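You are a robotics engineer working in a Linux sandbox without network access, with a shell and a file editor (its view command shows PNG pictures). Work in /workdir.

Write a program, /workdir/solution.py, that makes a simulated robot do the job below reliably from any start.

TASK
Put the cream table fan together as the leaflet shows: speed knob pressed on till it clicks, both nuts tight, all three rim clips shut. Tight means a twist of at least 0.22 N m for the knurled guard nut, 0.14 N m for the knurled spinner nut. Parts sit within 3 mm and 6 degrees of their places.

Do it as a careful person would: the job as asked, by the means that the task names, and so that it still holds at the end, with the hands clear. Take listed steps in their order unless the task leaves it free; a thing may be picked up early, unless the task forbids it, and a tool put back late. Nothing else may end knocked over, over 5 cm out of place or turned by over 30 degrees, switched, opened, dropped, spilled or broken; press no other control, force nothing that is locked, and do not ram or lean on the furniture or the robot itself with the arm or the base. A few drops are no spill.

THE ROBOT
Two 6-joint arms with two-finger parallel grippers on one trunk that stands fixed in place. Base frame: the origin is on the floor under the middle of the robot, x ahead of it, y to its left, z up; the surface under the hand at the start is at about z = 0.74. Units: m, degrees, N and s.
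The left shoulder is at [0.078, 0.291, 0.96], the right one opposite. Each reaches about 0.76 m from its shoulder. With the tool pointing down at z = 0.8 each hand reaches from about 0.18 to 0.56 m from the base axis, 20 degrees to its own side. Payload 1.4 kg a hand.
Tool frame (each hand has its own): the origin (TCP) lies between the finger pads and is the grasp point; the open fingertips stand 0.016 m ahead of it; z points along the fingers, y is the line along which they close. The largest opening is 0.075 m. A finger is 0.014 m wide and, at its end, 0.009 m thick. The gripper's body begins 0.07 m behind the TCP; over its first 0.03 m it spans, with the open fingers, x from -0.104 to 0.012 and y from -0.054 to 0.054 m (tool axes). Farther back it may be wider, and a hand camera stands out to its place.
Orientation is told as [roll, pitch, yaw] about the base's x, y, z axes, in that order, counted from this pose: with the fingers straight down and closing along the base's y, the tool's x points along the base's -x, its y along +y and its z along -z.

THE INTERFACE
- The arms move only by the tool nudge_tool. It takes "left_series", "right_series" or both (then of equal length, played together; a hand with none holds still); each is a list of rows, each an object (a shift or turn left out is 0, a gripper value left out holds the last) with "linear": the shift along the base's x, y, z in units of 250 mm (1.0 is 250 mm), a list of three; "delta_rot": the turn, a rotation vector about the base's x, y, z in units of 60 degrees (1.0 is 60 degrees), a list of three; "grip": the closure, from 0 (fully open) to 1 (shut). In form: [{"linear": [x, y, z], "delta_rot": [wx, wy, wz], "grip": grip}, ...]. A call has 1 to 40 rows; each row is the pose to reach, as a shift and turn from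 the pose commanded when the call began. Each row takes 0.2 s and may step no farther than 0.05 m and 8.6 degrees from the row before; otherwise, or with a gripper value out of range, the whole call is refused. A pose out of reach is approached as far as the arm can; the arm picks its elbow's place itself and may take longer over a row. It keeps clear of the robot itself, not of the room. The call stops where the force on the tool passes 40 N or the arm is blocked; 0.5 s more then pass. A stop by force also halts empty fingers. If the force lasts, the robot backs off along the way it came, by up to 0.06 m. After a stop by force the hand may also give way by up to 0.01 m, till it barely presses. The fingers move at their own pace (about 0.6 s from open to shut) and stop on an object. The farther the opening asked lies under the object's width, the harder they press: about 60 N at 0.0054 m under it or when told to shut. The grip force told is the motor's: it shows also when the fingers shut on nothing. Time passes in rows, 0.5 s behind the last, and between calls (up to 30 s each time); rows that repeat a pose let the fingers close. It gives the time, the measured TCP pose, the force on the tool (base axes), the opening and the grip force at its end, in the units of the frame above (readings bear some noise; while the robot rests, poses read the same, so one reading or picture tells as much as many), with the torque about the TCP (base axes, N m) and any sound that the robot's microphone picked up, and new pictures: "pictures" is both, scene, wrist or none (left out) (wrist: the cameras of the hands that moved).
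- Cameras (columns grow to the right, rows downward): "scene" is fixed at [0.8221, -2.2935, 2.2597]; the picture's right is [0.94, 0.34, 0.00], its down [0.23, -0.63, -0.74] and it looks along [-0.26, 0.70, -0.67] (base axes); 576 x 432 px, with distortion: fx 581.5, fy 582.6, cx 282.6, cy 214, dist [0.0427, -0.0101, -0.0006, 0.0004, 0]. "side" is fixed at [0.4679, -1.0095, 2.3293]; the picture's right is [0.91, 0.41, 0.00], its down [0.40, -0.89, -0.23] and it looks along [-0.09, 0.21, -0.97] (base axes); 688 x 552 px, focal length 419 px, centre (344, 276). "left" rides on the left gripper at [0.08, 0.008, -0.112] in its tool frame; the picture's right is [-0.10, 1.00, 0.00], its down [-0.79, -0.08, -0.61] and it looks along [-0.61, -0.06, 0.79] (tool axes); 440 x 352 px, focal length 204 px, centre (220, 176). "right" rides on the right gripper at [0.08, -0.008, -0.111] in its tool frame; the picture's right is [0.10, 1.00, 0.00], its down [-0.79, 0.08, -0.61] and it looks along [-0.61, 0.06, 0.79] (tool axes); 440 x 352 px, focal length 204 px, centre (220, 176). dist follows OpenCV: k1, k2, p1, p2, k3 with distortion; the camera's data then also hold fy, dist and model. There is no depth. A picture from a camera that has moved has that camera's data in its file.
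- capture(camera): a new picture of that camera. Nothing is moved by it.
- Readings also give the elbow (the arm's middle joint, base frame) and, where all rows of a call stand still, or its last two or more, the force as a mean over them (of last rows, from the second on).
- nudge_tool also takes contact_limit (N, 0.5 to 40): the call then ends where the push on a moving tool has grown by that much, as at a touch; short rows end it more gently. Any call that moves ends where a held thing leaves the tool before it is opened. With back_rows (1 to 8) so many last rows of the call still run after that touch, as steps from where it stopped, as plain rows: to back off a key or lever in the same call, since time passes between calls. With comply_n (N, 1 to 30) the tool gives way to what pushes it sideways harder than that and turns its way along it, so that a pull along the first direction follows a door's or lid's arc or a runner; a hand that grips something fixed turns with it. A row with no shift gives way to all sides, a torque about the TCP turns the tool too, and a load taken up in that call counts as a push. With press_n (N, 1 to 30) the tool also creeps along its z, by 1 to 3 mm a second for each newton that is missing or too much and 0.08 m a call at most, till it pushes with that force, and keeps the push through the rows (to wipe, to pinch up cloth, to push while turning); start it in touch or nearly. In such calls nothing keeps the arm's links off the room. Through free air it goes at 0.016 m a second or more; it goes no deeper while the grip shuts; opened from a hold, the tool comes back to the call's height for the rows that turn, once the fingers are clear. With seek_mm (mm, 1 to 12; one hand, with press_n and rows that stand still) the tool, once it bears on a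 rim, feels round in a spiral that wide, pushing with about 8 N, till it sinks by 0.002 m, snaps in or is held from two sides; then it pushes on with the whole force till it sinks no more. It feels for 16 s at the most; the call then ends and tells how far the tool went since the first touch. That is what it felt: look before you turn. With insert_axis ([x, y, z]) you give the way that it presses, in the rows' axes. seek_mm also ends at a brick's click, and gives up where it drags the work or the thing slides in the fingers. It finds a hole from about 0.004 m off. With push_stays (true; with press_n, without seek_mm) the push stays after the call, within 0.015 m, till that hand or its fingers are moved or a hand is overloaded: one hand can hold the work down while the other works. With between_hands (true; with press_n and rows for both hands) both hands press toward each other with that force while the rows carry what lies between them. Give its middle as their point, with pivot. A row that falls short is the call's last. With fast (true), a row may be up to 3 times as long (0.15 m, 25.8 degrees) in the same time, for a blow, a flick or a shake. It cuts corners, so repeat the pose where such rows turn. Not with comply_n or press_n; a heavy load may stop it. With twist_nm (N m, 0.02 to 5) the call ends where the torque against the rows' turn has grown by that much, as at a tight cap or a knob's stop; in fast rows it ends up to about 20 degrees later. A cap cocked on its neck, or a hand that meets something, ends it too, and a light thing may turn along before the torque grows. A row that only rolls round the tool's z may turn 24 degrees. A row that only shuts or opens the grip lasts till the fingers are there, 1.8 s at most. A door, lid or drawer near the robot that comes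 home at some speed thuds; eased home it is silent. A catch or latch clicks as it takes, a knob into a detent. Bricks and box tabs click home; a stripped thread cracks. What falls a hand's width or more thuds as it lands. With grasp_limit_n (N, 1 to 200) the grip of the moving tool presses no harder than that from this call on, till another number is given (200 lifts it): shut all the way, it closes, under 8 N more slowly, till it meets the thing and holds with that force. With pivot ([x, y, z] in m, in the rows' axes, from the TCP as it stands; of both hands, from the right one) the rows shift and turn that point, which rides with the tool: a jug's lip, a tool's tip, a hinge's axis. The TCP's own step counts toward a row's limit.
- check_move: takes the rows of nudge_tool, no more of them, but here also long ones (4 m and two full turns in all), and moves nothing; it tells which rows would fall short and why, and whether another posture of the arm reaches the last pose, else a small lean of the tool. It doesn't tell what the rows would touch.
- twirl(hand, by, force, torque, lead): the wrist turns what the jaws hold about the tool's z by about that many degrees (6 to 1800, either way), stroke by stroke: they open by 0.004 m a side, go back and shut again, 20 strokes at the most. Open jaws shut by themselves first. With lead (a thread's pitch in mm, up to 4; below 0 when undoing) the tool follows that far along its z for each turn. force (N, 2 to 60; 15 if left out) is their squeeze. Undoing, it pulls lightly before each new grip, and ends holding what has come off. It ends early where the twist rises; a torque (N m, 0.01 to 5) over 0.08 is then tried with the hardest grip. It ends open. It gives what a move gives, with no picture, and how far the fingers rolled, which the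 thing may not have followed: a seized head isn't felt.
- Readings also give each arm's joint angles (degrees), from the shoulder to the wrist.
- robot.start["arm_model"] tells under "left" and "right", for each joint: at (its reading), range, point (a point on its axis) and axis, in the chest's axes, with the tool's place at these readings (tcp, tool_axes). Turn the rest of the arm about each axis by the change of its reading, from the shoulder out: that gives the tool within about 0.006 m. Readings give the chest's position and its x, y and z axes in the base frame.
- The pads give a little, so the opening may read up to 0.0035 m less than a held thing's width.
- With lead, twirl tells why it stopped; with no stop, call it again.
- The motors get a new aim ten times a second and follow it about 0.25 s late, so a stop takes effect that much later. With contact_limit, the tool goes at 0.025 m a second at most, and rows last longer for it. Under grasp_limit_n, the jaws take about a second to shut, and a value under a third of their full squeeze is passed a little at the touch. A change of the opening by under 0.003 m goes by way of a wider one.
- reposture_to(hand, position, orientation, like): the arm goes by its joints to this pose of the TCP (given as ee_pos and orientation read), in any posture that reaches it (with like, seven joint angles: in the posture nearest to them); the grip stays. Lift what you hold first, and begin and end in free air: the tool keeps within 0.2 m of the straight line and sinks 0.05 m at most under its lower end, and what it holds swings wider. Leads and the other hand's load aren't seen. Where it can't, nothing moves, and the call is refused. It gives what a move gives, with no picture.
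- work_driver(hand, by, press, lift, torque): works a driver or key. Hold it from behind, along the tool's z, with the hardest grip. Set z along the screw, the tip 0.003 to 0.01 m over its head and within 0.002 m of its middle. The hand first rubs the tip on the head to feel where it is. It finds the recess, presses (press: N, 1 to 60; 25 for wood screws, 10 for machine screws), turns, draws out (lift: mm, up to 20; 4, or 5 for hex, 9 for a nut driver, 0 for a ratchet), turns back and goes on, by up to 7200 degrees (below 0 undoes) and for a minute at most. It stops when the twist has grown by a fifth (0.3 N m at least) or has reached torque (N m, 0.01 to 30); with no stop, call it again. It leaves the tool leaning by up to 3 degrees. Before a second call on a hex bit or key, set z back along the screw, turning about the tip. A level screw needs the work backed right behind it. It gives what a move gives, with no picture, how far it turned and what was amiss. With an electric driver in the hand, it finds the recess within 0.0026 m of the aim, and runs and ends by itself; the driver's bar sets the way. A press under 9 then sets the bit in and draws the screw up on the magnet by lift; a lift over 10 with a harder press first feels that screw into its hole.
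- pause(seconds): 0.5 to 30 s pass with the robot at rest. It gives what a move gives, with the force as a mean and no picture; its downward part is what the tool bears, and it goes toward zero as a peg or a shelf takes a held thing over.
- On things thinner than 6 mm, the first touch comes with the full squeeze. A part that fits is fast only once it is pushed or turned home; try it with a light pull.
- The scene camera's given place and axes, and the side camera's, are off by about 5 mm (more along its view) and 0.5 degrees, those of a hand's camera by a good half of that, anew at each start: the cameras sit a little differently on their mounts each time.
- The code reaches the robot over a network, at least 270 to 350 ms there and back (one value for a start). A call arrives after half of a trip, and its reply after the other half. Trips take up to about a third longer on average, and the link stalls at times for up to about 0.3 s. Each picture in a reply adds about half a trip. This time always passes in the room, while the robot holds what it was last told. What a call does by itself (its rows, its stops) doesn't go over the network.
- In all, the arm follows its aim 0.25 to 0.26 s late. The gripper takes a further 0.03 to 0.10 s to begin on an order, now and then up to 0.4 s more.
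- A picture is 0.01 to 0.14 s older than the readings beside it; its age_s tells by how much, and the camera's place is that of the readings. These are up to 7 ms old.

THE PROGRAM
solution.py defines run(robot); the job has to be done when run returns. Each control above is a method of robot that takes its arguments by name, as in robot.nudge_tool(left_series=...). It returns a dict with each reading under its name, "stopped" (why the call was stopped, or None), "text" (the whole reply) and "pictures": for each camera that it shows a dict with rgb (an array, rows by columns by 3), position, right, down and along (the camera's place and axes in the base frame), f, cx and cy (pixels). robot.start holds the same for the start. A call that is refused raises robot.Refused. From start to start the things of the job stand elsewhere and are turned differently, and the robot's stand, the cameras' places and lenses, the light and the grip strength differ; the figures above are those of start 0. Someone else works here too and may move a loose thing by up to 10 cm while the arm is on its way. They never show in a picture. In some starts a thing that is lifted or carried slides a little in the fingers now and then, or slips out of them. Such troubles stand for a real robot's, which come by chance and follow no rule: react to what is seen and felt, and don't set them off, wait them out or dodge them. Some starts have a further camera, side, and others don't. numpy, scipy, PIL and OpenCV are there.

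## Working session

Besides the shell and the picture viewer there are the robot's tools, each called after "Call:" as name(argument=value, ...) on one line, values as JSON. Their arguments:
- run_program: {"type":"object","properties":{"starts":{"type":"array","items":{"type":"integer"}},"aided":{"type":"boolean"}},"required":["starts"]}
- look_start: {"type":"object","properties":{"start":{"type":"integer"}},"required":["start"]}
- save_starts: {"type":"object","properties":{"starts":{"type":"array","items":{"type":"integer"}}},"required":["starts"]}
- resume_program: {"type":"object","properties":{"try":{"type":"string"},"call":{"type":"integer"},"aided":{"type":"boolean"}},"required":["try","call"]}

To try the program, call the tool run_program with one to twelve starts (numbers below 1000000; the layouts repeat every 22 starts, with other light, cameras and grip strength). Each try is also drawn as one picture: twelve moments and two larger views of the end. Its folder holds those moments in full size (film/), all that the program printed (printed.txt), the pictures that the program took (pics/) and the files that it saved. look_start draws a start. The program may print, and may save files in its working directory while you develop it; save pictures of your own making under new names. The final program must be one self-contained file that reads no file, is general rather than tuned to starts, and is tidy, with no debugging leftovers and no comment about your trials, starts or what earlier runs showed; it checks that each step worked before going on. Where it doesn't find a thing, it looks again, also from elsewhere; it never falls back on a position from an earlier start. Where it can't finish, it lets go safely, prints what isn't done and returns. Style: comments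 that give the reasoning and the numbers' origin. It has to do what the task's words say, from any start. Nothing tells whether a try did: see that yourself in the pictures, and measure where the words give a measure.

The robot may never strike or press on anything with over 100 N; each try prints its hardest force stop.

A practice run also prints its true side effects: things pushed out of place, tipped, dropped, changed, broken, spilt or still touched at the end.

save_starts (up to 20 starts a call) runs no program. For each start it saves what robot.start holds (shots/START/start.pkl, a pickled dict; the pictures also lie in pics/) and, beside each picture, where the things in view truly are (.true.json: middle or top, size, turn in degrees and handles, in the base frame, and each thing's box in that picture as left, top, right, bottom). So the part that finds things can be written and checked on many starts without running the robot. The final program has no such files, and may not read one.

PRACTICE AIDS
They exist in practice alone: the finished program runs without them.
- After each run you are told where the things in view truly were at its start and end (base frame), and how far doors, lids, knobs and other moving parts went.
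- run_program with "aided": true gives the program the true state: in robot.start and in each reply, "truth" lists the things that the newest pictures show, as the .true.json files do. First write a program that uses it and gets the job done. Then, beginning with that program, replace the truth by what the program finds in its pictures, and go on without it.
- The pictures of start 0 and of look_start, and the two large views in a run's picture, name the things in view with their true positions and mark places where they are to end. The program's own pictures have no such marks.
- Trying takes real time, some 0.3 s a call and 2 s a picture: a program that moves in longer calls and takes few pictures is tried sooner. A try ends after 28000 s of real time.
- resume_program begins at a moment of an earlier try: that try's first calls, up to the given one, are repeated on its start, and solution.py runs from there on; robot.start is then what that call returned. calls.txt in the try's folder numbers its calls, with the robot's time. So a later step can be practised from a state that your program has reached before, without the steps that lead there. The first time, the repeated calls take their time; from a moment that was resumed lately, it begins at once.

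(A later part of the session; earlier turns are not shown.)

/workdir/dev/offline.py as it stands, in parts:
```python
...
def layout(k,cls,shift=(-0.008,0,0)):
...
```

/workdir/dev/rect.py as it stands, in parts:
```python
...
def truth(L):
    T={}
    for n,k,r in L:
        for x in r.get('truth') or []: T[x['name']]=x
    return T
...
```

```bash
cd /workdir && cat dev/steps.py dev/clips.py dev/exp.py dev/survey.py dev/harness.py dev/offline.py dev/cal.py dev/precal.py dev/mk.py solution.py; ls /tmp/*.py | tr '\n' ' '
```

```text
"draft steps for the experiments"
from exp import *
def head_shape():
    g=make_rear_guard().shape
    return Shape(marks=[m+FACE*UP for m in g.marks]+[lathe((0.0036,0.172),(0.0036,SHAFT_TOP))],rings=[(r+FACE*UP,k) for r,k in g.rings])
HEAD=head_shape()
class D(Carrier):
    mounted=()
    def refan(b,V,reaches=(3,2,1.5)):
        old=b.fan.pose
        if b.rear in b.mounted:
            f=fit(HEAD,V,old,np.array([.002,.002,.001,0,0,1]),reaches,covers=b.covers(b.fan,b.rear)); b.fan.pose=f.pose
            print(' head',mm(f.p-old[0]),round(f.yaw,1),round(f.support,2),f.count)
        else: refit(b,b.fan,V,[.002,.002,.001,0,0,.5],reaches)
        for t in b.mounted: t.pose=compose(b.fan.pose,relative(old,t.pose))
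    def plan(b,part,ends,per):
        best=[]
        for arm,e2 in ends.items():
            if e2.max()>0:
                m,row,way,sh=b.pairing(part,b.ease_at(arm,part,part.pose,0.04),e2,per); best.append((m+0.15*(arm is b.right),arm,row,way,sh))
        return max(best,key=lambda x:x[0]) if best else (-1,)
    def relay(b,part,ends,per):
        old=part.pose; others=[t for t in b.things if t is not part]
        S=np.array([[x,y,TABLE] for x in np.arange(0.25,0.75,0.02) for y in np.arange(-0.3,0.3,0.02)])
        S=S[inside(b.area,S[:,:2],0)]
        free=np.min([t.distance(S+h*UP) for t in others for h in (0.01,0.03)],0)-part.radius
        S,free=S[free>0.02],free[free>0.02]
        S=S[np.argsort(np.abs(norm((S-b.right.shoulder)[:,:2])-0.5)-np.minimum(free,0.06)+0.1*norm(S-old[0]))]
        starts={a:b.ease_at(a,part,old,0.04) for a in b.arms}; best=(0,); tried=0
        for spot in S:
            for arm,e1 in starts.items():
                if e1.max()<=0 or norm((spot-arm.shoulder)[:2])>0.68: continue
                m,row,way,sh=b.pairing(part,e1,b.ease_at(arm,part,(spot,old[1]),0.04),None); tried+=1
                if m<=0: continue
                part.pose=(spot,old[1]@spin(sh)); m2=b.plan(part,ends,per)[0]; part.pose=old
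                if m2>0 and m2+0.2*m>best[0]: best=(m2+0.2*m,arm,row,way,(spot,old[1]@spin(sh)))
            if best[0]>2.2 or (best[0]>0 and tried>40): break
        print('relay',tried,best[0],best[1].name,best[2:])
        _,arm,row,way,goal=best; b.pick(arm,part,row,way)
        b.travel(arm,b.hand_for(part,raised(goal,0.04))); b.line(arm,*b.hand_for(part,raised(goal,0.006)),step=0.01); b.line(arm,*b.hand_for(part,goal),step=0.003)
        b.let_go(arm,part,park=False); b.mounted=b.mounted[:-1]; part.pose=(np.r_[part.p[:2],TABLE],spin(part.yaw)); b.park(arm)
    def pick(b,arm,part,row,way):
        H=b.holds[part]; G=H.pose(row,way)
        b.travel(arm,raised(compose(part.pose,G),0.04),H.opening)
        refit(b,part,[b.look(arm)],[.01,.01,.0015,0,0,3*bool(part.period)]); P=compose(part.pose,G)
        b.line(arm,*raised(P,0.008),step=0.015); b.settle(arm,*P,within=0.0012,tries=4)
        b.look(arm); t0=np.array(tr(b,part)[0])
        b.grip(arm,0,H.force); say(b,arm,'gripped'); b.look(arm); print('moved by grip',mm(tr(b,part)[0]-t0))
        part.in_hand=relative(arm.pose(),part.pose); part.holder=arm
        if H.low: part.in_hand[0][1]=0
        b.line(arm,*raised(P,0.045),step=0.015)
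        refit(b,part,[b.look(arm)],[.003,.003,.003,4,4,4*bool(part.period)],(10,8,6,4,3,2,1.5))
    def fetch(b,part,loc,lift,per,arms=None,most=40):
        seat=(b.fan.at(loc),b.fan.pose[1]); H=b.holds[part]
        ends={a:np.where(H.cost<=0.003*most+1e-9,b.ease_at(a,part,seat,lift),-1) for a in arms or b.arms}
        P=b.plan(part,ends,per)
        if P[0]<1.4: b.relay(part,ends,per); P=b.plan(part,ends,per)
        m,arm,row,way,sh=P; print(part.name,arm.name,m,row,way,sh); assert m>0
        b.pick(arm,part,row,way)
        return arm,sh,LEANS[row%12]
    def bring(b,arm,part,loc,sh,lift,gap,pitch=-0.5):
        seat=lambda h:(b.fan.at(loc)+h*UP,spin(b.fan.yaw+sh)); o=b.other(arm)
        b.travel(arm,b.hand_for(part,seat(lift+0.01)))
        refit(b,part,[b.look(arm)],[.002,.002,.002,2,2,2*bool(part.period)])
        b.settle(arm,*b.hand_for(part,seat(lift)),within=0.002)
        b.line(arm,*b.hand_for(part,seat(gap+0.005)),step=0.008)
        own=b.camera(arm,*arm.pose())[0]; own=unit((seat(0)[0]-own)*[1,1,0])
        print('watch',b.watch(o,seat(gap)[0],liking=lambda s:-abs(s@own)-abs(s[:,2]-pitch),but=[part,b.fan,b.rear]))
        for i in range(2):
            V=both(b); b.refan(V); refit(b,part,V,[.002,.002,.002,2,2,2*bool(part.period)],(4,3,2,1.5))
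            print(b.settle(arm,*b.hand_for(part,seat(gap)),within=0.0007),mm(part.p-seat(0)[0]))
        shot(b,V,[part,b.fan],part.name.replace(' ','_'),r=80,sc=4)
        return seat
    def let_go(b,arm,part,width=None,park=True):
        part.holder=None; b.mounted=(*b.mounted,part); b.grip(arm,width or b.holds[part].opening); p,R=arm.pose(); b.line(arm,p-0.03*R[:,2]+0.01*UP,step=0.015)
        if park: b.park(b.other(arm)); b.park(arm)
    def do_knob(b):
        arm,sh,_=b.fetch(b.knob,STEM,0.03,None); seat=b.bring(arm,b.knob,STEM,sh,0.025,0.014,-0.35)
        b.play(arm,[{}]*10,press_n=15,seek_mm=4,insert_axis=[0,0,-1]); say(b,arm,'seek'); b.let_go(arm,b.knob)
    def do_rear(b):
        g=b.rear; arm,sh,_=b.fetch(g,[0,0,FACE],0.07,180); seat=b.bring(arm,g,[0,0,FACE],sh,0.065,0.018,-0.7)
        for h in (0.012,0.005,0.001,-0.001): b.line(arm,*b.hand_for(g,seat(h)),step=0.002)
        b.let_go(arm,g,0.02); g.pose=seat(0); print(tr(b,g))
    def screw(b,arm,n,lean,low,sign,count,force=20,span=50,twist=0.08,first=True,until=None):
        az=b.facing(arm,b.fan.p)
        pose=lambda A:compose((np.r_[b.fan.p[:2],n.p[2]],np.eye(3)),pinch(az+A,lean,low))
        now=lambda:wrap(bearing(arm.pose()[1][:,1])-90-az)
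        for k in range(count):
            if n.holder is None:
                b.follow(arm,arm.solve(*pose(np.linspace(now(),span*sign,40)))[1:]); b.settle(arm,*pose(span*sign),within=0.001); b.grip(arm,0,force)
            r=b.swing(arm,-span*sign-now(),-.0005,swing=5,twist_nm=twist); say(b,arm,'turned %.1f'%now())
            n.holder=None; b.grip(arm,2*n.radius+0.012)
            V=[b.look(arm)]; b.refan(V,(5,3,2,1.5)); n.pose=(np.r_[b.fan.p[:2],n.p[2]],np.eye(3)); refit(b,n,V,[.0005,.0005,.002,2,2,0],(4,3,2,1.5)); print('nut',k,mm(n.p-b.fan.p),tr(b,n),tr(b,b.fan)[:3],tr(b,b.propeller)[1])
            if r['stopped']: return True
    def swing(b,arm,by,dz=0,**kw):
        p,R=arm.pose(); S=spin(np.linspace(0,by,30)); c=b.fan.p
        return b.follow(arm,arm.solve(c+S@(p-c)+np.linspace(0,dz,30)[:,None]*UP,S@R)[1:],**kw)

def start(robot,name='s1'):
    b=load(robot,name,D); P=np.array([t.p[:2] for t in load(robot,'s1',D).things]); b.area=P[hull_of(P)]
    b.mounted=tuple(t for t in b.parts if t.p[2]>0.8); return b
from steps import *
KNUCKLE=np.array([0,0,0.010]); ARC=0.0185
def guard_shape(angles):
    s=make_front_guard().shape; s.marks=s.marks[:2]+[clip_at(a,t) for a,t in zip(CLIP_TURNS,angles)]; return s
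def arc(g,c,R,phi,radius=ARC):
    e=g.pose[1]@heading(c); a=np.radians(np.asarray(phi,float))[...,None]
    return g.at(spin(c)@HINGE)+radius*(np.sin(a)*e-np.cos(a)*UP)-apply(R,KNUCKLE)
def pushers(b,arm,c,show=False):
    g=b.front; e=g.pose[1]@heading(c)
    az,lean,roll=(x.ravel() for x in np.meshgrid(b.facing(arm,g.p)+np.arange(-120,121,10.),np.arange(0,91,10.),[0,-45,45,-90,90]))
    R=tool(az,lean,roll); good=np.ones(len(R),bool); margin=np.full(len(R),99.); room=np.full(len(R),1.)
    bodies=g.bodies; g.bodies=bodies[:-3]
    for phi,rad in ((150,0.045),(150,ARC),(90,ARC),(25,ARC),(60,0.04)):
        q=arm.solve(arc(g,c,R,phi,rad),R); margin=np.minimum(margin,arm.margin(q)); good&=margin>6
        cs,rs=arm_balls(arm,q[good],0); keep=np.r_[np.tile(FINGER_POINTS[:,2],2)<0.004,np.ones(len(rs)-FINGER_COUNT,bool)]
        room[good]=np.minimum(room[good],clearance(b.obstacles(arm),cs[:,keep],rs[keep])); good&=room>0.004
    g.bodies=bodies
    mark=np.where(good,1+R[:,:,2]@unit(-e-UP)+40*np.minimum(room,0.012)+np.minimum(margin,20)/40-0.001*abs(roll),-1); k=mark.argmax()
    return mark[k],R[k],(round(float(wrap(az[k]-bearing(e)))),lean[k],roll[k],round(room[k],4),round(margin[k]))
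"shared by experiments"
import sys,pickle,os,time
from core import *
from harness import *
from survey import *
NAMES={'fan':'cream table fan','speed knob':'speed knob','rear guard':'rear guard','guard nut':'knurled guard nut','propeller':'blue propeller','spinner nut':'knurled spinner nut','front guard':'front guard'}
def mm(v): return (np.asarray(v)*1000).round(1)
def true_pose(robot,t):
    x=robot.truth[NAMES[t.name]]; c=np.array(x['centre'])
    if t.name=='fan': c=c+0.03*heading(x['yaw']+90)
    return np.r_[c[:2],x['foot_top_z'][0]],spin(x['yaw']+(6 if t.name=='propeller' else 0))
def say(b,arm,tag=''):
    p,R=arm.pose(); print(tag,'p',mm(p),'F',arm.force,'T',arm.torque,'w',mm(arm.width),b.reply['stopped'],extra(b.reply))
def save(b,name):
    st=dict(arms=[(a.levelled,a.errors,a.trailing) for a in b.arms],things=[(t.pose,t.holder and t.holder.name,t.in_hand) for t in b.things],clutter=b.clutter,told={a.name:a.told for a in b.arms},mounts=b.mounts,truth=b.robot.truth)
    pickle.dump(st,open(f'/workdir/dev/state/{name}.pkl','wb')); print('saved',name,'after',len(b.robot.log)-1,'calls of this run')
def load(robot,name,cls=None):
    st=pickle.load(open(f'/workdir/dev/state/{name}.pkl','rb'))
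    robot=Rec(robot); s0=pickle.load(open('/workdir/shots/1/start.pkl','rb')); now=robot.start; robot.start=s0
    b=(cls or Cell)(robot); robot.start=now
    for a,(lv,e,tr) in zip(b.arms,st['arms']): a.levelled=lv; a.told=st.get('told',{}).get(a.name,a.told); a.set_errors(e)
    for t,(pose,h,ih) in zip(b.things,st['things']): t.pose,t.in_hand=pose,ih; t.holder=h and getattr(b,h)
    b.clutter,b.mounts=st['clutter'],st['mounts']; robot.truth={**st['truth'],**robot.truth}
    b.take(now if 'clock' in now else robot.pause(seconds=0.5))
    for a,(lv,e,tr) in zip(b.arms,st['arms']): a.trailing=tr; a.aim=a.read
    return b
def setup(robot):
    robot=Rec(robot); b=Cell(robot); V=survey(b); P=calibrate(b.arms,V,1)
    floor=P[P[:,2]<0.2]; sh,R=level(b.arms,V,fit_plane(floor,np.geomspace(0.1,0.01,8)),None); P=P@R.T+sh
    for t in b.things: t.pose=true_pose(robot,t)
    for rnd in range(2):
        Z=[]
        for t in b.things:
            f=fit(t.shape,V,t.pose,np.r_[.01,.01,.01,0,0,4*bool(t.period)],reaches=(7,5,4,3,2,1.5,1.5) if not rnd else (2,1.5),covers=b.covers(t)); t.pose=f.pose; Z.append(f.p)
            print(t.name,mm(f.p),round(f.yaw,1),round(f.support,2),f.count,mm(f.spread[:3]))
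        if not rnd:
            sh,R=level(b.arms,V,fit_plane(np.array(Z),[0.003,0.002],0.02),TABLE); P=P@R.T+sh
            for t in b.things: t.pose=(R@t.p+sh,t.pose[1])
    for t in b.things: t.pose=(np.r_[t.p[:2],TABLE],t.pose[1])
    keep=(P[:,2]>TABLE+0.008)&(P[:,2]<1.2)&(norm(P[:,:2])<1.2)&(P[:,0]>0.17)
    for t in b.things: keep&=t.distance(P)>0.02
    Q=P[keep]; Q=Q[cKDTree(Q).query(Q,3)[0][:,2]<0.03]; b.clutter=cKDTree(Q); print('clutter',len(Q))
    return b,V

def old_pinch(foot,az,lean,low=0.0025):
    R=tool(az,lean); lean=np.asarray(lean,float)
    x0=0.004*np.clip(lean/20,-1,1)
    tip=np.stack([x0,0*x0,0*x0+0.016],-1)
    return foot+UP*(low+(0.007-np.abs(x0))*np.abs(np.sin(np.radians(lean))))[...,None]-apply(R,tip),R
def options(b,arm,foot,width,low=0.0025,but=(),lifts=(0,0.04),leans=np.arange(0,56,5.)):
    az,lean=np.meshgrid(b.facing(arm,foot)+np.arange(-70,71,10.),leans)
    p,R=old_pinch(foot,az,lean,low); score=np.full(az.shape,1.)
    for h in lifts:
        q=arm.solve(p+h*UP,R); ok=arm.margin(q)>6
        c,r=arm_balls(arm,q[ok],width); tips=np.r_[np.tile(FINGER_POINTS[:,2],2)>-0.02,np.zeros(len(r)-FINGER_COUNT,bool)]
        g=np.full(az.shape,-1.); g[ok]=np.minimum(clearance(b.obstacles(arm,but),c[:,~tips],r[~tips]),clearance(b.obstacles(arm,but)[1:],c[:,tips],r[tips])+0.012)
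        score=np.minimum(score,g)
    return az,lean,score
def both(b): return [b.look(a) for a in b.arms]
def refit(b,t,V,doubt,reaches=(6,4,3,2,1.5,1.5)):
    f=fit(t.shape,V,t.pose,np.array(doubt,float),reaches,covers=b.covers(t))
    print(' refit',t.name,mm(f.p-t.p),'yaw',round(f.yaw,1),'tilt',round(f.tilt,1),round(f.support,2),f.count,mm(f.spread[:3]))
    t.pose=f.pose
    if t.holder: t.in_hand=relative(t.holder.pose(),t.pose)
    return f
def pick(b,arm,t,az,lean,low=0.0025,force=200,lift=0.04):
    w=2*(0.02 if t is b.propeller else 0.0247 if t is b.front else t.radius)
    b.travel(arm,raised(old_pinch(t.p,az,lean,low),0.04),min(OPEN,w+0.025))
    refit(b,t,[b.look(arm)],[.01,.01,.0005,0,0,3*bool(t.period)])
    g=old_pinch(t.p,az,lean,low)
    b.line(arm,*raised(g,0.008),step=0.015); b.settle(arm,*g,within=0.0012,tries=4); say(b,arm,'at grasp')
    b.grip(arm,0,force); say(b,arm,'gripped')
    t.in_hand=relative(arm.pose(),t.pose); t.in_hand[0][1]=0; t.holder=arm
    b.line(arm,*raised(g,lift),step=0.015); say(b,arm,'lifted')
def hand_for(t,pose): 
    R=pose[1]@t.in_hand[1].T; return pose[0]-R@t.in_hand[0],R
def upright(t,az):
    "rotation of the held thing that has it upright with the tool at an azimuth"
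    z=t.in_hand[1][:,2]; lean=np.degrees(np.arctan2(-z[0],-z[2])); R=tool(az,lean)@t.in_hand[1]
    return turn(np.cross(R[:,2],UP))@R
def shot(b,V,things,name,r=50,sc=5,centre=None):
    from rect import overlay,tile
    tile([overlay(v,[(t.shape,t.pose) for t in things],r=r,sc=sc,centre=centre) for v in V],len(V),name+'.png')
def rim_grasp(phi,side,lam,beta=33,depth=0.012):
    "tool pose in the rear guard's frame"
    phi,lam=np.broadcast_arrays(np.asarray(phi,float),np.asarray(lam,float))
    R0=about([0,1,0],beta+0*lam)@tool(90*side+0*lam,lam)
    tip=np.stack([0.004*np.clip(lam/20,-1,1),0*lam,0*lam+0.016],-1)
    p=np.array([0.0868,0,0.033])-depth*np.array([np.sin(np.radians(beta)),0,np.cos(np.radians(beta))])-apply(R0,tip)
    return apply(spin(phi),p),spin(phi)@R0
def release(b,arm,width,lift=0.04):
    t=b.held(arm)
    if t: t.holder=None
    b.grip(arm,width); p,R=arm.pose(); b.line(arm,p+lift*UP,step=0.015)
def best_az(b,arm,foot,lean,w,low=0.0025,but=()):
    a,l,s=options(b,arm,foot,w,low,but,leans=np.array([float(lean)])); i=np.argmax(np.minimum(s[0],.02)-1e-5*abs(np.arange(15)-7)); print('az',a[0,i],mm(s[0])); return a[0,i]
def tr(b,t):
    x=b.robot.truth[NAMES[t.name]]; return (x['centre'],x['yaw'],x['tilt'],x['foot_top_z'])
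from core import *
# azimuth and distance from the shoulder, height, lean's azimuth offset, lean, roll
SURVEY=[(25,0.24,1.01,0,3,0),(40,0.27,1.02,0,6,70),(12,0.27,1.02,0,6,-70),(8,0.35,1.02,0,15,0),(8,0.42,1.03,10,28,55),
        (28,0.46,1.03,-10,30,-50),(35,0.39,1.03,0,20,0),(38,0.36,1.03,40,25,0),(25,0.37,1.03,-45,25,0),(25,0.27,1.03,0,35,0),
        (22,0.48,1.04,0,40,0),(18,0.33,1.03,30,22,-80),(25,0.31,1.03,-30,22,80)]
def survey_pose(arm,row):
    az,dist,z,off,lean,roll=row; sg=-1 if arm.name=='left' else 1
    p=arm.shoulder+dist*heading(sg*az); p[2]=z
    return p,tool(sg*(az+off),lean,sg*roll)
def joint_go(b,arm,p,R,**kw):
    q=arm.solve(p,R); return b.follow(arm,np.linspace(arm.joints(),q,30)[1:],**kw)
def park(b,arm):
    sg=1 if arm.name=='left' else -1
    joint_go(b,arm,np.array([0.26,0.38*sg,1.0]),tool(15*sg,8))
def survey(b):
    V=[]
    park(b,b.right)
    for arm in b.arms:
        for row in SURVEY:
            joint_go(b,arm,*survey_pose(arm,row)); V.append(b.look(arm))
        park(b,arm)
    return V
if __name__=='__main__':
    import pickle
    s=pickle.load(open('/workdir/shots/1/start.pkl','rb'))
    for h in HANDS:
        a=Arm(s,h); q0=a.told.home
        for row in SURVEY:
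            q=a.solve(*survey_pose(a,row)); c,r=arm_balls(a,np.linspace(q0,q,20),0.075); q0=q
            print(np.degrees(q).round(),a.margin(q).round(),(c[...,2]-r)[:,:-6].min().round(3))
import pickle, numpy as np, time
np.set_printoptions(linewidth=200,suppress=True,precision=4)
class Rec:
    "wraps the robot and keeps every reply"
    def __init__(s,robot,start=None):
        s.r=robot; s.Refused=robot.Refused; s.start=dict(robot.start); s.log=[]; s.truth={}
        if 'arm_model' not in s.start: s.start['arm_model']=pickle.load(open(f'/workdir/shots/{start or 0}/start.pkl','rb'))['arm_model']
        s.keep('start',{},s.start)
    def keep(s,name,kw,r):
        s.log.append((name,kw,dict(r)))
        t=r.get('truth') or []
        if isinstance(t,dict): t=t.get('things',[])
        for x in t: s.truth[x['name']]=x
    def __getattr__(s,name):
        def f(**kw):
            r=getattr(s.r,name)(**kw); s.keep(name,kw,r); return r
        return f
    def save(s): pickle.dump(s.log,open('log.pkl','wb'))
def extra(r):
    "the lines of a reply that are not plain readings"
    return ' | '.join(l for l in r['text'].split('\n') if not l.startswith(('left_','right_','chest','clock','left joints','right joints')))
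"planning without the robot, on the true layouts"
import sys,json,glob; sys.path.insert(0,'/workdir/dev')
from exp import *
class Fake:
    def __init__(s,k): s.start=pickle.load(open(f'/workdir/shots/{k}/start.pkl','rb'))
def layout(k,cls,shift=(-0.008,0,0)):
    T={}
    for f in glob.glob(f'/workdir/shots/{k}/pics/*.true.json')+glob.glob(f'/workdir/shots/{k+22}/pics/*.true.json'):
        for x in json.load(open(f))['things']: T.setdefault(x['name'],x)
    r=Fake(k); r.truth=T; b=cls(r)
    for t in b.things: p,R=true_pose(r,t); t.pose=(p+shift,R)
    for a in b.arms: put(a,(np.array([0.26,0.38*a.side,1.0]),tool(15*a.side,8)))
    x=T.get('leaflet')
    if x:
        u,v=np.meshgrid(np.linspace(-.2,.2,30),np.linspace(-.18,.18,30)); y=x['yaw']
        b.clutter=cKDTree(np.array(x['centre'])+shift+u.reshape(-1,1)*heading(y)+v.reshape(-1,1)*(heading(y+90)+UP)*0.707)
    return b
def put(a,pose):
    q=a.solve(*pose); a.q=q-a.bias(q,0); a.read=a.told.forward(a.q)[:2]
"calibrated surveys, offline"
import sys; sys.path.insert(0,'/workdir/dev')
from exp import *
from rect import tile,overlay
class Fake:
    def __init__(s,start,truth): s.start=start; s.truth=truth
def cal(k,cls=None):
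    st=pickle.load(open(f'/workdir/dev/cal/{k}.pkl','rb')); b=(cls or Cell)(Fake(st['start'],st['truth']))
    for a,(lv,e,tr,q,rd) in zip(b.arms,st['arms']): a.levelled=lv; a.set_errors(e); a.trailing=tr; a.q=q; a.read=rd; a.aim=rd
    V=[]
    for d in st['views']:
        v=View.__new__(View); v.__dict__.update(d); v.arm=getattr(b,d['hand']); V.append(v)
    return b,V,st['points']
import sys,glob,os,time; sys.path.insert(0,'/workdir/dev')
from rect import *
from exp import *
for run in sys.argv[1:]:
    t0=time.time(); L,arms,V=replay(run); V=V[:26]
    P=calibrate(arms,V,1)
    floor=P[P[:,2]<0.2]; pl=fit_plane(floor,np.geomspace(0.1,0.01,8)); sh,R=level(arms,V,pl,None); P=P@R.T+sh
    for v in V: del v.looks; v._covered=None
    T=truth(L); 
    near=P[(abs(P[:,2]-TABLE)<0.02)&(norm(P[:,:2])<0.9)]
    print(run,len(P),len(floor),pl.round(4),len(near),fit_plane(near,np.geomspace(0.01,0.002,6)).round(4),[np.degrees(a.errors[:6]).round(1).tolist() for a in arms],round(time.time()-t0))
    st=dict(start=L[0][2],arms=[(a.levelled,a.errors,a.trailing,a.q,a.read) for a in arms],views=[{k:x for k,x in v.__dict__.items() if k!='arm'}|{'hand':v.arm.name} for v in V],points=P,truth=T)
    pickle.dump(st,open(f'/workdir/dev/cal/{run.split("start")[1]}.pkl','wb'))
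import glob
def source(): return ''.join(open(f).read() for f in sorted(glob.glob('/workdir/src/*.py')))
if __name__=='__main__': open('/workdir/dev/core.py','w').write(source())
import sys
sys.path.insert(0,'/workdir/dev')
from exp import *
def run(robot):
    robot=Rec(robot); b=Cell(robot); survey(b); robot.save()
    print({extra(r) for n,k,r in robot.log[1:] if n=='nudge_tool'})
/tmp/c1.py /tmp/c2.py /tmp/c3.py /tmp/f1.py /tmp/gen.py /tmp/m1.py /tmp/o1.py /tmp/o2.py /tmp/o3.py /tmp/o4.py /tmp/poses.py /tmp/t.py /tmp/t1.py /tmp/t10.py /tmp/t11.py /tmp/t12.py /tmp/t2.py /tmp/t3.py /tmp/t4.py /tmp/t5.py /tmp/t6.py /tmp/t7.py /tmp/t8.py /tmp/t9.py /tmp/top.py 
```

View /workdir/start0/pics/000_side.png

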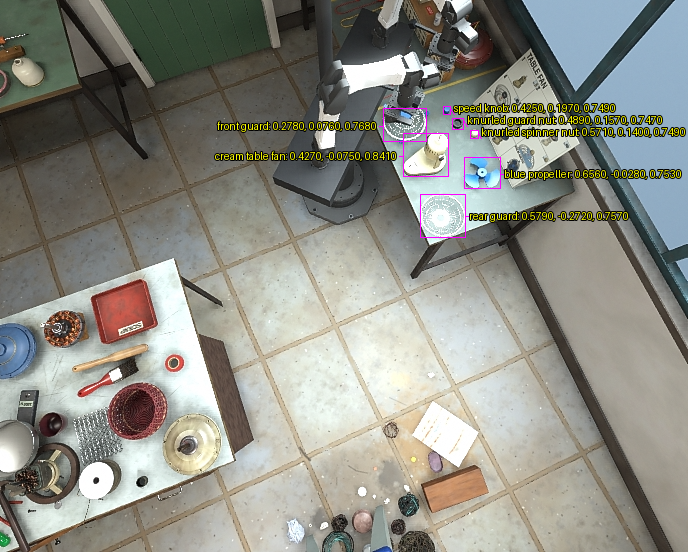

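```bash
cd /workdir && cat /tmp/f1.py; echo ------; cat /tmp/o3.py; echo -----; cat dev/rect.py; ls runs/025_start1 runs/026_start44 | head -40
```

```text
import sys,time; sys.path.insert(0,'/workdir/dev')
from cal import *
disc=lambda r,c=(0,0):circle(r,0,c)
SIGNS={'fan':Sign(0.02,-BLUE+0.3*LIGHT,[np.r_[disc(0.0626),disc(0.0344,(0,-0.0876))]]),
 'front guard':Sign(0.0565,BLUE,[disc(0.0235)]),
 'propeller':Sign(0.015,BLUE,[disc(0.02)]+[BLADE@spin(a).T for a in (0,120,240)]),
 'rear guard':Sign(0.0015,LIGHT,[disc(0.0364)],[disc(0.0147)]),
 'guard nut':Sign(0.012,-LIGHT,[disc(0.022)]),
 'speed knob':Sign(0.014,BLUE,[disc(0.0133)]),
 'spinner nut':Sign(0.015,-BLUE+0.5*LIGHT,[disc(0.015)])}
for k in map(int,sys.argv[1:]):
    b,V,P=cal(k); t0=time.time()
    for name,s in SIGNS.items():
        t=[x for x in b.things if x.name==name][0]; tp=true_pose(b.robot,t)
        known=[x for x in b.things if x.pose is not None]
        allowed=lambda f:np.min([np.ones(len(f))]+[x.distance(f+0.008*UP) for x in known],0)>0.7*t.radius
        C=s.search(V,np.arange(0,t.period,10.) if name in('fan','propeller') else [0.],allowed)
        out=[]
        for m,pose in C[:3]:
            ok=norm(pose[0]-tp[0])<0.03
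            if ok and name in('front guard','rear guard'): pose=(pose[0],tp[1])
            f=fit(t.shape,V,pose,np.r_[.006,.006,.006,0,0,5*bool(t.period)],reaches=(5,4,3,2,1.5),covers=b.covers(t))
            out.append('%s%.2f s%.2f'%('*' if ok else ' ',m,f.support)+(' d%s y%.0f'%(mm(f.p-pose[0]),wrap(f.yaw-bearing(tp[1][:,0]),t.period or 1)) if ok else ''))
            if ok and t.pose is None: good=f.pose
        t.pose=good
        print(k,'%-12s'%name,' | '.join(out))
    print(round(time.time()-t0))
------
import sys; sys.path.insert(0,'/workdir/dev')
from offline import *
from steps import *
def drags(b,arm):
    P=b.propeller
    az,lean,roll,blade=(x.ravel() for x in np.meshgrid(b.facing(arm,P.p)+np.arange(-70,71,10.),np.arange(30,66,5.),[0,-45,45,-90,90],[0,120,240]))
    R=tool(az,lean,roll); spot=P.at(spin(blade)@[0.058,0.0,0.011]); p=spot+0.005*UP-R@[0,0,0.013]
    e=b.ease(arm,(p,R),0.025,0,[P]); k=np.argmax(e-0.002*lean-0.0005*abs(roll))
    return '%.2f %d %d %d'%(e[k],az[k]-b.facing(arm,P.p),lean[k],roll[k]) if e[k]>0 else '-'
for k in range(22):
    b=layout(k,D); P=b.propeller; out=[]
    for st in range(2):
        e=[b.ease_at(x,P,P.pose,0.03)[:,b.holds[P].allowed].max() for x in b.arms]
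        out.append('pinch %5.2f %5.2f drag L %-16s R %-16s'%(*np.maximum(e,-1),drags(b,b.left),drags(b,b.right)))
        b.rear.pose=(b.fan.at([0,0,FACE]),b.fan.pose[1])
    print('%2d'%k,' || '.join(out))
-----
import sys,pickle; sys.path.insert(0,'/workdir/dev')
from core import *
np.set_printoptions(linewidth=200,suppress=True,precision=4)
def rect(v,o,ex,ey,xr,yr,res,grid=0.01,gamma=1):
    ys,xs=np.meshgrid(np.arange(yr[1],yr[0],-res),np.arange(xr[0],xr[1],res),indexing='ij')
    uv=v.project(o+xs[...,None]*ex+ys[...,None]*ey).astype('f4'); im=cv2.remap(np.ascontiguousarray(v.rgb[...,::-1]),uv[...,0],uv[...,1],cv2.INTER_CUBIC)
    im=np.clip(255*(im/255)**gamma,0,255).astype('u1')
    for x in np.arange(np.ceil(xr[0]/grid)*grid,xr[1],grid):
        for y in np.arange(np.ceil(yr[0]/grid)*grid,yr[1],grid):
            cv2.circle(im,(int(round((x-xr[0])/res)),int(round((yr[1]-y)/res))),1,(0,0,255) if abs(x)>1e-6 else (0,255,0),-1)
    for y in np.arange(np.ceil(yr[0]/grid)*grid,yr[1],grid*2): cv2.putText(im,'%d'%round(y*1000),(0,int((yr[1]-y)/res)+4),0,0.35,(255,0,255),1)
    return im
def side(v,c,xr,yr,res,**k):
    d=unit((np.r_[c[:2],0]-v.p)*[1,1,0]); return rect(v,np.r_[c[:2],0],np.cross(d,UP),UP,xr,yr,res,**k)
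def top(v,c,z,r,res,yaw=0,**k): return rect(v,np.r_[c[:2],z],heading(yaw),heading(yaw+90),(-r,r),(-r,r),res,**k)
def tile(ims,nc,out='/workdir/pics/a.png'):
    h=max(i.shape[0] for i in ims); w=max(i.shape[1] for i in ims)
    ims=[cv2.copyMakeBorder(i,0,h-i.shape[0],0,w-i.shape[1],0) for i in ims]
    while len(ims)%nc: ims.append(np.zeros_like(ims[0]))
    cv2.imwrite(out,np.vstack([np.hstack(ims[i:i+nc]) for i in range(0,len(ims),nc)]))
def overlay(v,items,r=60,sc=4,covers=(),centre=None):
    c=v.project(items[0][1][0] if centre is None else centre).round().astype(int); x0,y0=c-r
    im=cv2.warpAffine(np.ascontiguousarray(v.rgb[...,::-1]),np.array([[sc,0,-x0*sc],[0,sc,-y0*sc]],float),(2*r*sc,2*r*sc),flags=cv2.INTER_CUBIC)
    for shape,pose in items:
        loc,n,k=shape.contour(v,pose,list(covers)+v.others)
        for u in v.project(pose[0]+loc@pose[1].T): cv2.circle(im,tuple(((u-[x0,y0])*sc).round().astype(int)),1 if sc>3 else 0,(0,0,255),-1)
    return np.ascontiguousarray(im[::-1,::-1])
def replay(run,upto=None,arms=None):
    "arms and views (with .k = index in the log) of a run"
    L=pickle.load(open(f'/workdir/runs/{run}/log.pkl','rb'))
    arms=arms or [Arm(L[0][2],h) for h in HANDS]; V=[]
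    for k,(name,kw,r) in enumerate(L[:upto]):
        if 'clock' in r:
            for a in arms: a.note(r)
        if k:
          for i,a in enumerate(arms):
            if a.name in r.get('pictures',{}): V.append(View(a,r['pictures'][a.name],arms[1-i])); V[-1].k=k
    return L,arms,V
def truth(L):
    T={}
    for n,k,r in L:
        for x in r.get('truth') or []: T[x['name']]=x
    return T
def with_state(run,state):
    st=pickle.load(open(f'/workdir/dev/state/{state}.pkl','rb')); s0=pickle.load(open('/workdir/shots/1/start.pkl','rb'))
    arms=[Arm(s0,h) for h in HANDS]
    for a,(lv,e,tr) in zip(arms,st['arms']): a.levelled=lv; a.told=st.get('told',{}).get(a.name,a.told); a.set_errors(e)
    return (*replay(run,arms=arms),st)
runs/025_start1:
calls.txt
clip210.png
clip330.png
clip90.png
film
film.png
log.pkl
pics
printed.txt
solution.py

runs/026_start44:
calls.txt
film
film.png
log.pkl
pics
printed.txt
solution.py
```

```bash
cd /workdir && for r in 023_start1 025_start1; do echo == $r; ls runs/$r/*.py 2>/dev/null && cat runs/$r/*.py; done; tail -30 runs/025_start1/printed.txt | cut -c1-260; cat > /tmp/lay.py <<'E'
import sys; sys.path.insert(0,'/workdir/dev')
from offline import *
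for k in range(22):
    b=layout(k,Carrier)
    print(k,' '.join(f"{t.name.split()[0][:4]}({t.p[0]:.2f},{t.p[1]:+.2f})" for t in b.things),round(b.fan.yaw))
print(b.robot.truth.keys())
E
python3 /tmp/lay.py
```

```text
== 023_start1
runs/023_start1/solution.py
import sys
sys.path.insert(0,'/workdir/dev')
from steps import *
def run(robot):
    b=start(robot,'p1')
    try: go(b)
    finally: b.robot.save()
def go(b):
    n=b.spinner; print(tr(b,b.propeller),tr(b,b.fan))
    b.propeller.pose=(b.fan.at([0,0,.168]),spin(44))
    arm,sh,lean=b.fetch(n,[0,0,.1945],0.04,None,[b.right]); az=b.facing(arm,b.fan.p)
    sh=az+45-(bearing(n.in_hand[1].T@[0,1,0])-90)-b.fan.yaw
    print(lean); seat=b.bring(arm,n,[0,0,SHAFT_TOP],sh,0.02,0.004,-0.5)
    for h in (0.001,-0.001,-0.003,-0.005,-0.007,-0.009):
        b.line(arm,*b.hand_for(n,seat(h)),step=0.002); say(b,arm,'down'); print(mm(n.p-b.fan.p))
    V=both(b); refit(b,n,V,[.002,.002,.002,2,2,0],(4,3,2,1.5)); shot(b,V,[n,b.propeller],'n2',r=70,sc=4); print(mm(n.p-b.fan.p),tr(b,n),tr(b,b.fan))
    b.park(b.other(arm))
    for sign in (1,-1):
        b.swing(arm,-95*sign,0,swing=5,twist_nm=0.1); say(b,arm,'turned'); b.look(arm); print(tr(b,n)); z=arm.pose()[0][2]
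        b.swing(arm,0,0.012,step=0.003); say(b,arm,'pulled');  b.look(arm); print(tr(b,n)); rise=arm.pose()[0][2]-z
        b.swing(arm,0,-0.012,step=0.003); say(b,arm,'back')
        if rise<0.002: break
    else: return
    print('SIGN',sign)
    n.holder=None; b.grip(arm,2*n.radius+0.012)
    if b.screw(arm,n,lean,0.004,sign,30,twist=0.07): save(b,'sp1')
== 025_start1
runs/025_start1/solution.py
import sys
sys.path.insert(0,'/workdir/dev')
from clips import *
CN={90.:'back rim clip',210.:'left rim clip',330.:'right rim clip'}
def run(robot):
    b=start(robot,'f1')
    try: go(b)
    finally: b.robot.save()
def go(b):
    g=b.front; angles=[110,110,110]
    g.pose[0][2]=TABLE+0.181
    for c,arm in ((330.,b.right),(90.,b.left),(210.,b.right)):
        o=b.other(arm); m,R,info=pushers(b,arm,c); print(c,arm.name,info)
        e=g.pose[1]@heading(c)
        b.grip(arm,0,30)
        b.travel(arm,(arc(g,c,R,150,0.045),R))
        print('watch',b.watch(o,g.at(spin(c)@HINGE),liking=lambda v:-abs(v@e),but=[g,b.rear]))
        V=both(b); g.shape=guard_shape(angles); refit(b,g,V,[.003,.003,.002,1,1,3],(4,3,2,1.5)); shot(b,V,[g],'clip%d'%c,r=100,sc=3)
        b.line(arm,arc(g,c,R,150,0.025),R,step=0.01); b.settle(arm,arc(g,c,R,150),R,within=0.001)
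        lead=b.lag(arm); print('lag',mm(lead[0]))
        def show(tag):
            t=b.robot.truth; tip=arm.pose()[0]+arm.pose()[1]@KNUCKLE-g.at(spin(c)@HINGE); l=b.lag(arm)[0]
            print(tag,'tip r,z',mm([tip@e,tip[2]]),'lag',mm([l@e,l[2]]),'F',np.round([arm.force@e,arm.force[2]],1),'clip',t[CN[c]]['now'],'g',tr(b,g)[:3],'fan',tr(b,b.fan)[:3],[x for x in extra(b.reply).split('|') if 'heard' in x])
        for phi in (135,120,105,90,75,60,50,40,30,22,15):
            b.line(arm,arc(g,c,R,phi),R,lead=lead,step=0.003); show(phi)
            if phi in (120,90,60,30,15): b.look(o)
        for d in (0.002,0.004,0.006):
            if b.robot.truth[CN[c]]['now']<2: break
            b.line(arm,arc(g,c,R,15)-d*e,R,lead=lead,step=0.002); show(d)
        both(b)
        b.line(arm,arc(g,c,R,60,0.04),R,step=0.01); show('back'); both(b); angles[CLIP_TURNS.index(c)]=0
        b.park(o); b.park(arm)
105 tip r,z [14.8  8.3] lag [ 0.6 -4.6] F [-0.6  0.2] clip 80.9 g ([0.448, -0.047, 0.949], -40.0, 0) fan ([0.429, -0.069, 0.841], -43.0, 0) []
90 tip r,z [15.5  2.9] lag [ 0.5 -3.9] F [0.9 1.7] clip 75.4 g ([0.448, -0.047, 0.949], -40.0, 0) fan ([0.429, -0.069, 0.841], -43.0, 0) []
75 tip r,z [15.7 -1.8] lag [-0.4 -4. ] F [-0.4  0. ] clip 58.3 g ([0.448, -0.047, 0.949], -40.0, 0) fan ([0.429, -0.069, 0.841], -43.0, 0) []
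60 tip r,z [15.3 -6.8] lag [-1.2 -3.5] F [0.7 0. ] clip 51.3 g ([0.448, -0.047, 0.949], -40.0, 0) fan ([0.429, -0.069, 0.841], -43.0, 0) []
50 tip r,z [15.1 -9.3] lag [-3.1 -3.6] F [0.1 0.3] clip 51.3 g ([0.448, -0.047, 0.949], -40.0, 0) fan ([0.429, -0.069, 0.841], -43.0, 0) []
40 tip r,z [ 12.2 -12.9] lag [-2.9 -2.2] F [-0.9  0.4] clip 51.3 g ([0.448, -0.047, 0.949], -40.0, 0) fan ([0.429, -0.069, 0.841], -43.0, 0) []
30 tip r,z [  8.8 -14.3] lag [-2.2 -2.7] F [-0.4  1.1] clip 50.8 g ([0.448, -0.048, 0.949], -40.0, 0) fan ([0.429, -0.069, 0.841], -43.0, 0) []
22 tip r,z [  6.8 -14.7] lag [-2.6 -3.3] F [0.6 0.7] clip 49.3 g ([0.448, -0.048, 0.949], -40.0, 0) fan ([0.429, -0.069, 0.841], -43.0, 0) []
15 tip r,z [  4.3 -15.4] lag [-2.2 -3.4] F [0.2 0.7] clip 42.6 g ([0.449, -0.048, 0.949], -40.0, 0) fan ([0.429, -0.069, 0.841], -43.0, 0) []
0.002 tip r,z [  2.4 -17.7] lag [-2.3 -1.1] F [-0.6 -1. ] clip 41.4 g ([0.449, -0.048, 0.949], -39.0, 0) fan ([0.429, -0.069, 0.841], -43.0, 0) []
0.004 tip r,z [  0.4 -18.6] lag [-2.4 -0.3] F [ 1.4 -0.1] clip 41.4 g ([0.449, -0.048, 0.949], -39.0, 0) fan ([0.429, -0.069, 0.841], -43.0, 0) []
0.006 tip r,z [ -1.4 -19.7] lag [-2.6  0.9] F [0.3 1.3] clip 41.4 g ([0.449, -0.048, 0.949], -39.0, 0) fan ([0.429, -0.069, 0.841], -43.0, 0) []
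back tip r,z [ 33.3 -20.7] lag [0.  0.8] F [-1.7  0. ] clip 41.7 g ([0.449, -0.048, 0.949], -37.0, 0) fan ([0.429, -0.069, 0.841], -43.0, 0) []
Traceback (most recent call last):
  File "solution.py", line 7, in run
    try: go(b)
         ~~^^^
  File "solution.py", line 32, in go
    b.park(o); b.park(arm)
               ~~~~~~^^^^^
  File "/workdir/dev/core.py", line 1043, in park
    self.travel(arm, (np.array([0.26, 0.38 * arm.side, 1.0]), tool(15 * arm.side, 8)))
    ~~~~~~~~~~~^^^^^^^^^^^^^^^^^^^^^^^^^^^^^^^^^^^^^^^^^^^^^^^^^^^^^^^^^^^^^^^^^^^^^^^
  File "/workdir/dev/core.py", line 1036, in travel
    raise Trouble(f"the {arm.name} hand finds no free way to {np.round(pose[0], 3)}")
core.Trouble: the right hand finds no free way to [ 0.26 -0.38  1.  ]
0 fan(0.44,-0.05) spee(0.42,+0.20) rear(0.57,-0.27) guar(0.48,+0.16) prop(0.65,-0.03) spin(0.56,+0.14) fron(0.27,+0.08) -42
1 fan(0.44,-0.05) spee(0.45,+0.11) rear(0.55,-0.21) guar(0.51,+0.05) prop(0.66,-0.01) spin(0.35,+0.25) fron(0.28,+0.08) -42
2 fan(0.44,-0.06) spee(0.43,+0.19) rear(0.55,-0.22) guar(0.40,+0.26) prop(0.68,-0.05) spin(0.57,+0.07) fron(0.31,+0.12) -41
3 fan(0.55,-0.14) spee(0.52,+0.22) rear(0.65,-0.29) guar(0.62,+0.05) prop(0.71,-0.06) spin(0.44,+0.17) fron(0.42,-0.01) -45
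4 fan(0.46,-0.07) spee(0.36,+0.00) rear(0.57,-0.21) guar(0.56,+0.13) prop(0.68,-0.04) spin(0.34,+0.24) fron(0.26,+0.09) -54
5 fan(0.41,-0.02) spee(0.49,+0.07) rear(0.53,-0.19) guar(0.47,+0.15) prop(0.65,-0.02) spin(0.43,+0.20) fron(0.27,+0.09) -37
6 fan(0.45,-0.05) spee(0.40,+0.18) rear(0.56,-0.23) guar(0.53,+0.18) prop(0.68,-0.05) spin(0.56,+0.11) fron(0.28,+0.08) -50
7 fan(0.47,-0.05) spee(0.47,+0.15) rear(0.58,-0.22) guar(0.40,+0.18) prop(0.71,-0.08) spin(0.30,+0.24) fron(0.28,+0.07) -37
8 fan(0.47,-0.08) spee(0.55,+0.12) rear(0.57,-0.22) guar(0.54,+0.03) prop(0.71,-0.08) spin(0.33,+0.26) fron(0.30,+0.07) -45
9 fan(0.49,-0.09) spee(0.63,+0.08) rear(0.61,-0.25) guar(0.46,+0.14) prop(0.73,-0.10) spin(0.50,+0.22) fron(0.35,+0.04) -48
10 fan(0.48,-0.06) spee(0.39,+0.26) rear(0.63,-0.21) guar(0.58,+0.08) prop(0.72,+0.00) spin(0.47,+0.17) fron(0.31,+0.11) 140
11 fan(0.46,-0.06) spee(0.35,+0.27) rear(0.56,-0.22) guar(0.54,+0.17) prop(0.68,-0.05) spin(0.50,+0.11) fron(0.29,+0.09) -41
12 fan(0.50,-0.03) spee(0.56,+0.17) rear(0.61,-0.19) guar(0.48,+0.20) prop(0.72,-0.02) spin(0.43,+0.30) fron(0.33,+0.09) -52
13 fan(0.52,-0.13) spee(0.49,+0.24) rear(0.64,-0.30) guar(0.60,+0.01) prop(0.69,-0.06) spin(0.57,+0.12) fron(0.40,+0.08) -34
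14 fan(0.43,-0.06) spee(0.53,+0.03) rear(0.55,-0.20) guar(0.53,+0.12) prop(0.68,-0.05) spin(0.45,+0.16) fron(0.29,+0.07) -47
15 fan(0.46,-0.03) spee(0.51,+0.13) rear(0.55,-0.21) guar(0.48,+0.31) prop(0.68,-0.05) spin(0.47,+0.21) fron(0.28,+0.10) -40
16 fan(0.45,-0.04) spee(0.49,+0.12) rear(0.57,-0.23) guar(0.51,+0.19) prop(0.68,-0.05) spin(0.54,+0.04) fron(0.32,+0.10) -43
17 fan(0.54,-0.14) spee(0.42,+0.19) rear(0.67,-0.29) guar(0.50,+0.18) prop(0.67,-0.03) spin(0.58,+0.07) fron(0.40,+0.02) -47
18 fan(0.53,-0.15) spee(0.60,+0.02) rear(0.65,-0.28) guar(0.53,+0.14) prop(0.75,-0.12) spin(0.52,+0.04) fron(0.37,-0.02) -41
19 fan(0.46,-0.06) spee(0.47,+0.20) rear(0.56,-0.22) guar(0.51,+0.16) prop(0.63,+0.00) spin(0.41,+0.17) fron(0.28,+0.08) -53
20 fan(0.49,-0.12) spee(0.48,+0.20) rear(0.60,-0.28) guar(0.63,+0.05) prop(0.72,-0.09) spin(0.52,+0.02) fron(0.37,+0.09) -39
21 fan(0.48,-0.05) spee(0.41,+0.30) rear(0.57,-0.21) guar(0.50,+0.16) prop(0.72,-0.11) spin(0.42,+0.21) fron(0.30,+0.08) 138
dict_keys(['cream table fan', 'rear guard', 'blue propeller', 'front guard', 'speed knob', 'knurled guard nut', 'knurled spinner nut', 'red plug', 'yellow plug', 'yellow test lead', 'red test lead', 'back rim clip'])
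```

```bash
cd /workdir && ls runs/025_start1/film runs/025_start1/pics | head -30; python3 dev/mont.py pics/a.png 1 3 runs/025_start1/clip330.png runs/025_start1/clip90.png; cat dev/mont.py; cat runs/024_start1/solution.py runs/021_start1/solution.py
```

```text
runs/025_start1/film:
00_1259s.png
01_1259s.png
02_1326s.png
03_1326s.png
04_1326s.png
05_1398s.png
06_1398s.png
07_1472s.png
08_1472s.png
09_1472s.png
10_1505s.png
11_1505s.png

runs/025_start1/pics:
721_left.json
721_left.png
722_right.json
722_right.png
727_left.json
727_left.png
730_left.json
730_left.png
733_left.json
733_left.png
737_left.json
737_left.png
740_left.json
740_left.png
741_left.json
import sys,cv2,numpy as np,glob
out=sys.argv[1]; sc=float(sys.argv[2]); nc=int(sys.argv[3]); fs=sys.argv[4:]
rot=out.endswith('r.png')
ims=[]
for f in fs:
    im=cv2.imread(f)
    if rot: im=im[::-1,::-1]
    im=cv2.resize(im,None,fx=sc,fy=sc,interpolation=cv2.INTER_CUBIC)
    cv2.putText(im,f.split('/')[-1][:-4],(3,14),0,0.5,(0,255,255),1); ims.append(im)
h=max(i.shape[0] for i in ims); w=max(i.shape[1] for i in ims)
ims=[cv2.copyMakeBorder(i,0,h-i.shape[0],0,w-i.shape[1],0) for i in ims]
while len(ims)%nc: ims.append(np.zeros_like(ims[0]))
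cv2.imwrite(out,np.vstack([np.hstack(ims[i:i+nc]) for i in range(0,len(ims),nc)]))
import sys
sys.path.insert(0,'/workdir/dev')
from steps import *
def run(robot):
    b=start(robot,'sp1')
    try: go(b)
    finally: b.robot.save()
def go(b):
    g=b.front; arm=b.right; print(tr(b,b.spinner),tr(b,b.fan))
    p,R=arm.pose(); b.line(arm,p-0.03*R[:,2]+0.015*UP,step=0.015); b.park(arm)
    b.fan.pose[0][2]=TABLE
    for t,z in ((b.rear,FACE),(b.nut,.151),(b.propeller,.169),(b.spinner,.1945)): t.pose=(b.fan.at([0,0,z]),t.pose[1])
    arm,sh,lean=b.fetch(g,[0,0,0.1815],0.05,120); print(arm.name,lean)
    seat=b.bring(arm,g,[0,0,0.1815],sh,0.045,0.012,-0.5)
    for h in (0.008,0.004,0.002,0,-0.002,-0.004):
        b.line(arm,*b.hand_for(g,seat(h)),lead=b.lag(arm),step=0.002); say(b,arm,'down'); print(mm(g.p-b.fan.p),tr(b,g))
    b.lean_on(arm); b.let_go(arm,g,park=False); print(tr(b,g))
    b.park(b.other(arm)); b.park(arm); g.pose=seat(0); save(b,'f1')
    for a,c in ((b.left,210),(b.right,210),(b.right,330)):
        t=g.at(spin(c)@[0.1,0,0])
        for s in (1,-1):
            tang=heading(g.yaw+c+90*s)
            print(b.watch(a,t,distances=(0.11,0.13,0.16),liking=lambda v:2*(v@tang),but=[g,b.rear])); b.look(a)
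        b.park(a)
import sys
sys.path.insert(0,'/workdir/dev')
from steps import *
def run(robot):
    b=start(robot)
    try: go(b)
    finally: b.robot.save()
def go(b):
    arm=b.right; n=b.nut
    b.rear.pose=(b.fan.at([0,0,FACE]),b.fan.pose[1]); n.pose=(b.fan.at([0,0,.1507]),np.eye(3)); b.mounted=(b.rear,)
    b.play(arm,[{'linear':[0,0,0.02]}]*2)
    b.let_go(arm,n,0.058,park=False)
    V=[b.look(arm)]; b.refan(V,(6,4,3,2,1.5)); print(tr(b,n),tr(b,b.fan))
    b.park(arm)
    save(b,'n1')
    c=np.array([0.74,0.19,0.872]); right=heading(-43)
    for off in (0.11,-0.11):
        t=c+off*right
        print(b.watch(b.left,t,distances=(0.17,0.2,0.24),liking=lambda s:2*(s@unit(heading(47)-UP)))); b.look(b.left)
    b.park(b.left)
    p=b.propeller
    arm,sh,lean=b.fetch(p,[0,0,COLLAR_TOP],0.055,None,[b.right],most=55); print('lean',lean)
    seat=b.bring(arm,p,[0,0,SHAFT_TOP],sh,0.02,0.004,-0.6)
    for h in (0.0,-0.004,-0.01,-0.02,-0.03,-0.036):
        b.line(arm,*b.hand_for(p,seat(h)),step=0.002); say(b,arm,'down'); print(mm(p.p-b.fan.p))
    V=both(b); refit(b,p,V,[.002,.002,.002,2,2,2],(4,3,2,1.5)); shot(b,V,[p,b.rear],'p2',r=90,sc=4); print(mm(p.p-b.fan.p),tr(b,p),tr(b,b.fan))
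    b.let_go(arm,p,park=False); V=both(b); b.refan(V); refit(b,p,V,[.002,.002,.002,2,2,2],(4,3,2,1.5)); print(mm(p.p-b.fan.p),tr(b,p),tr(b,b.fan))
    b.park(b.left); b.park(arm); save(b,'p1')
```

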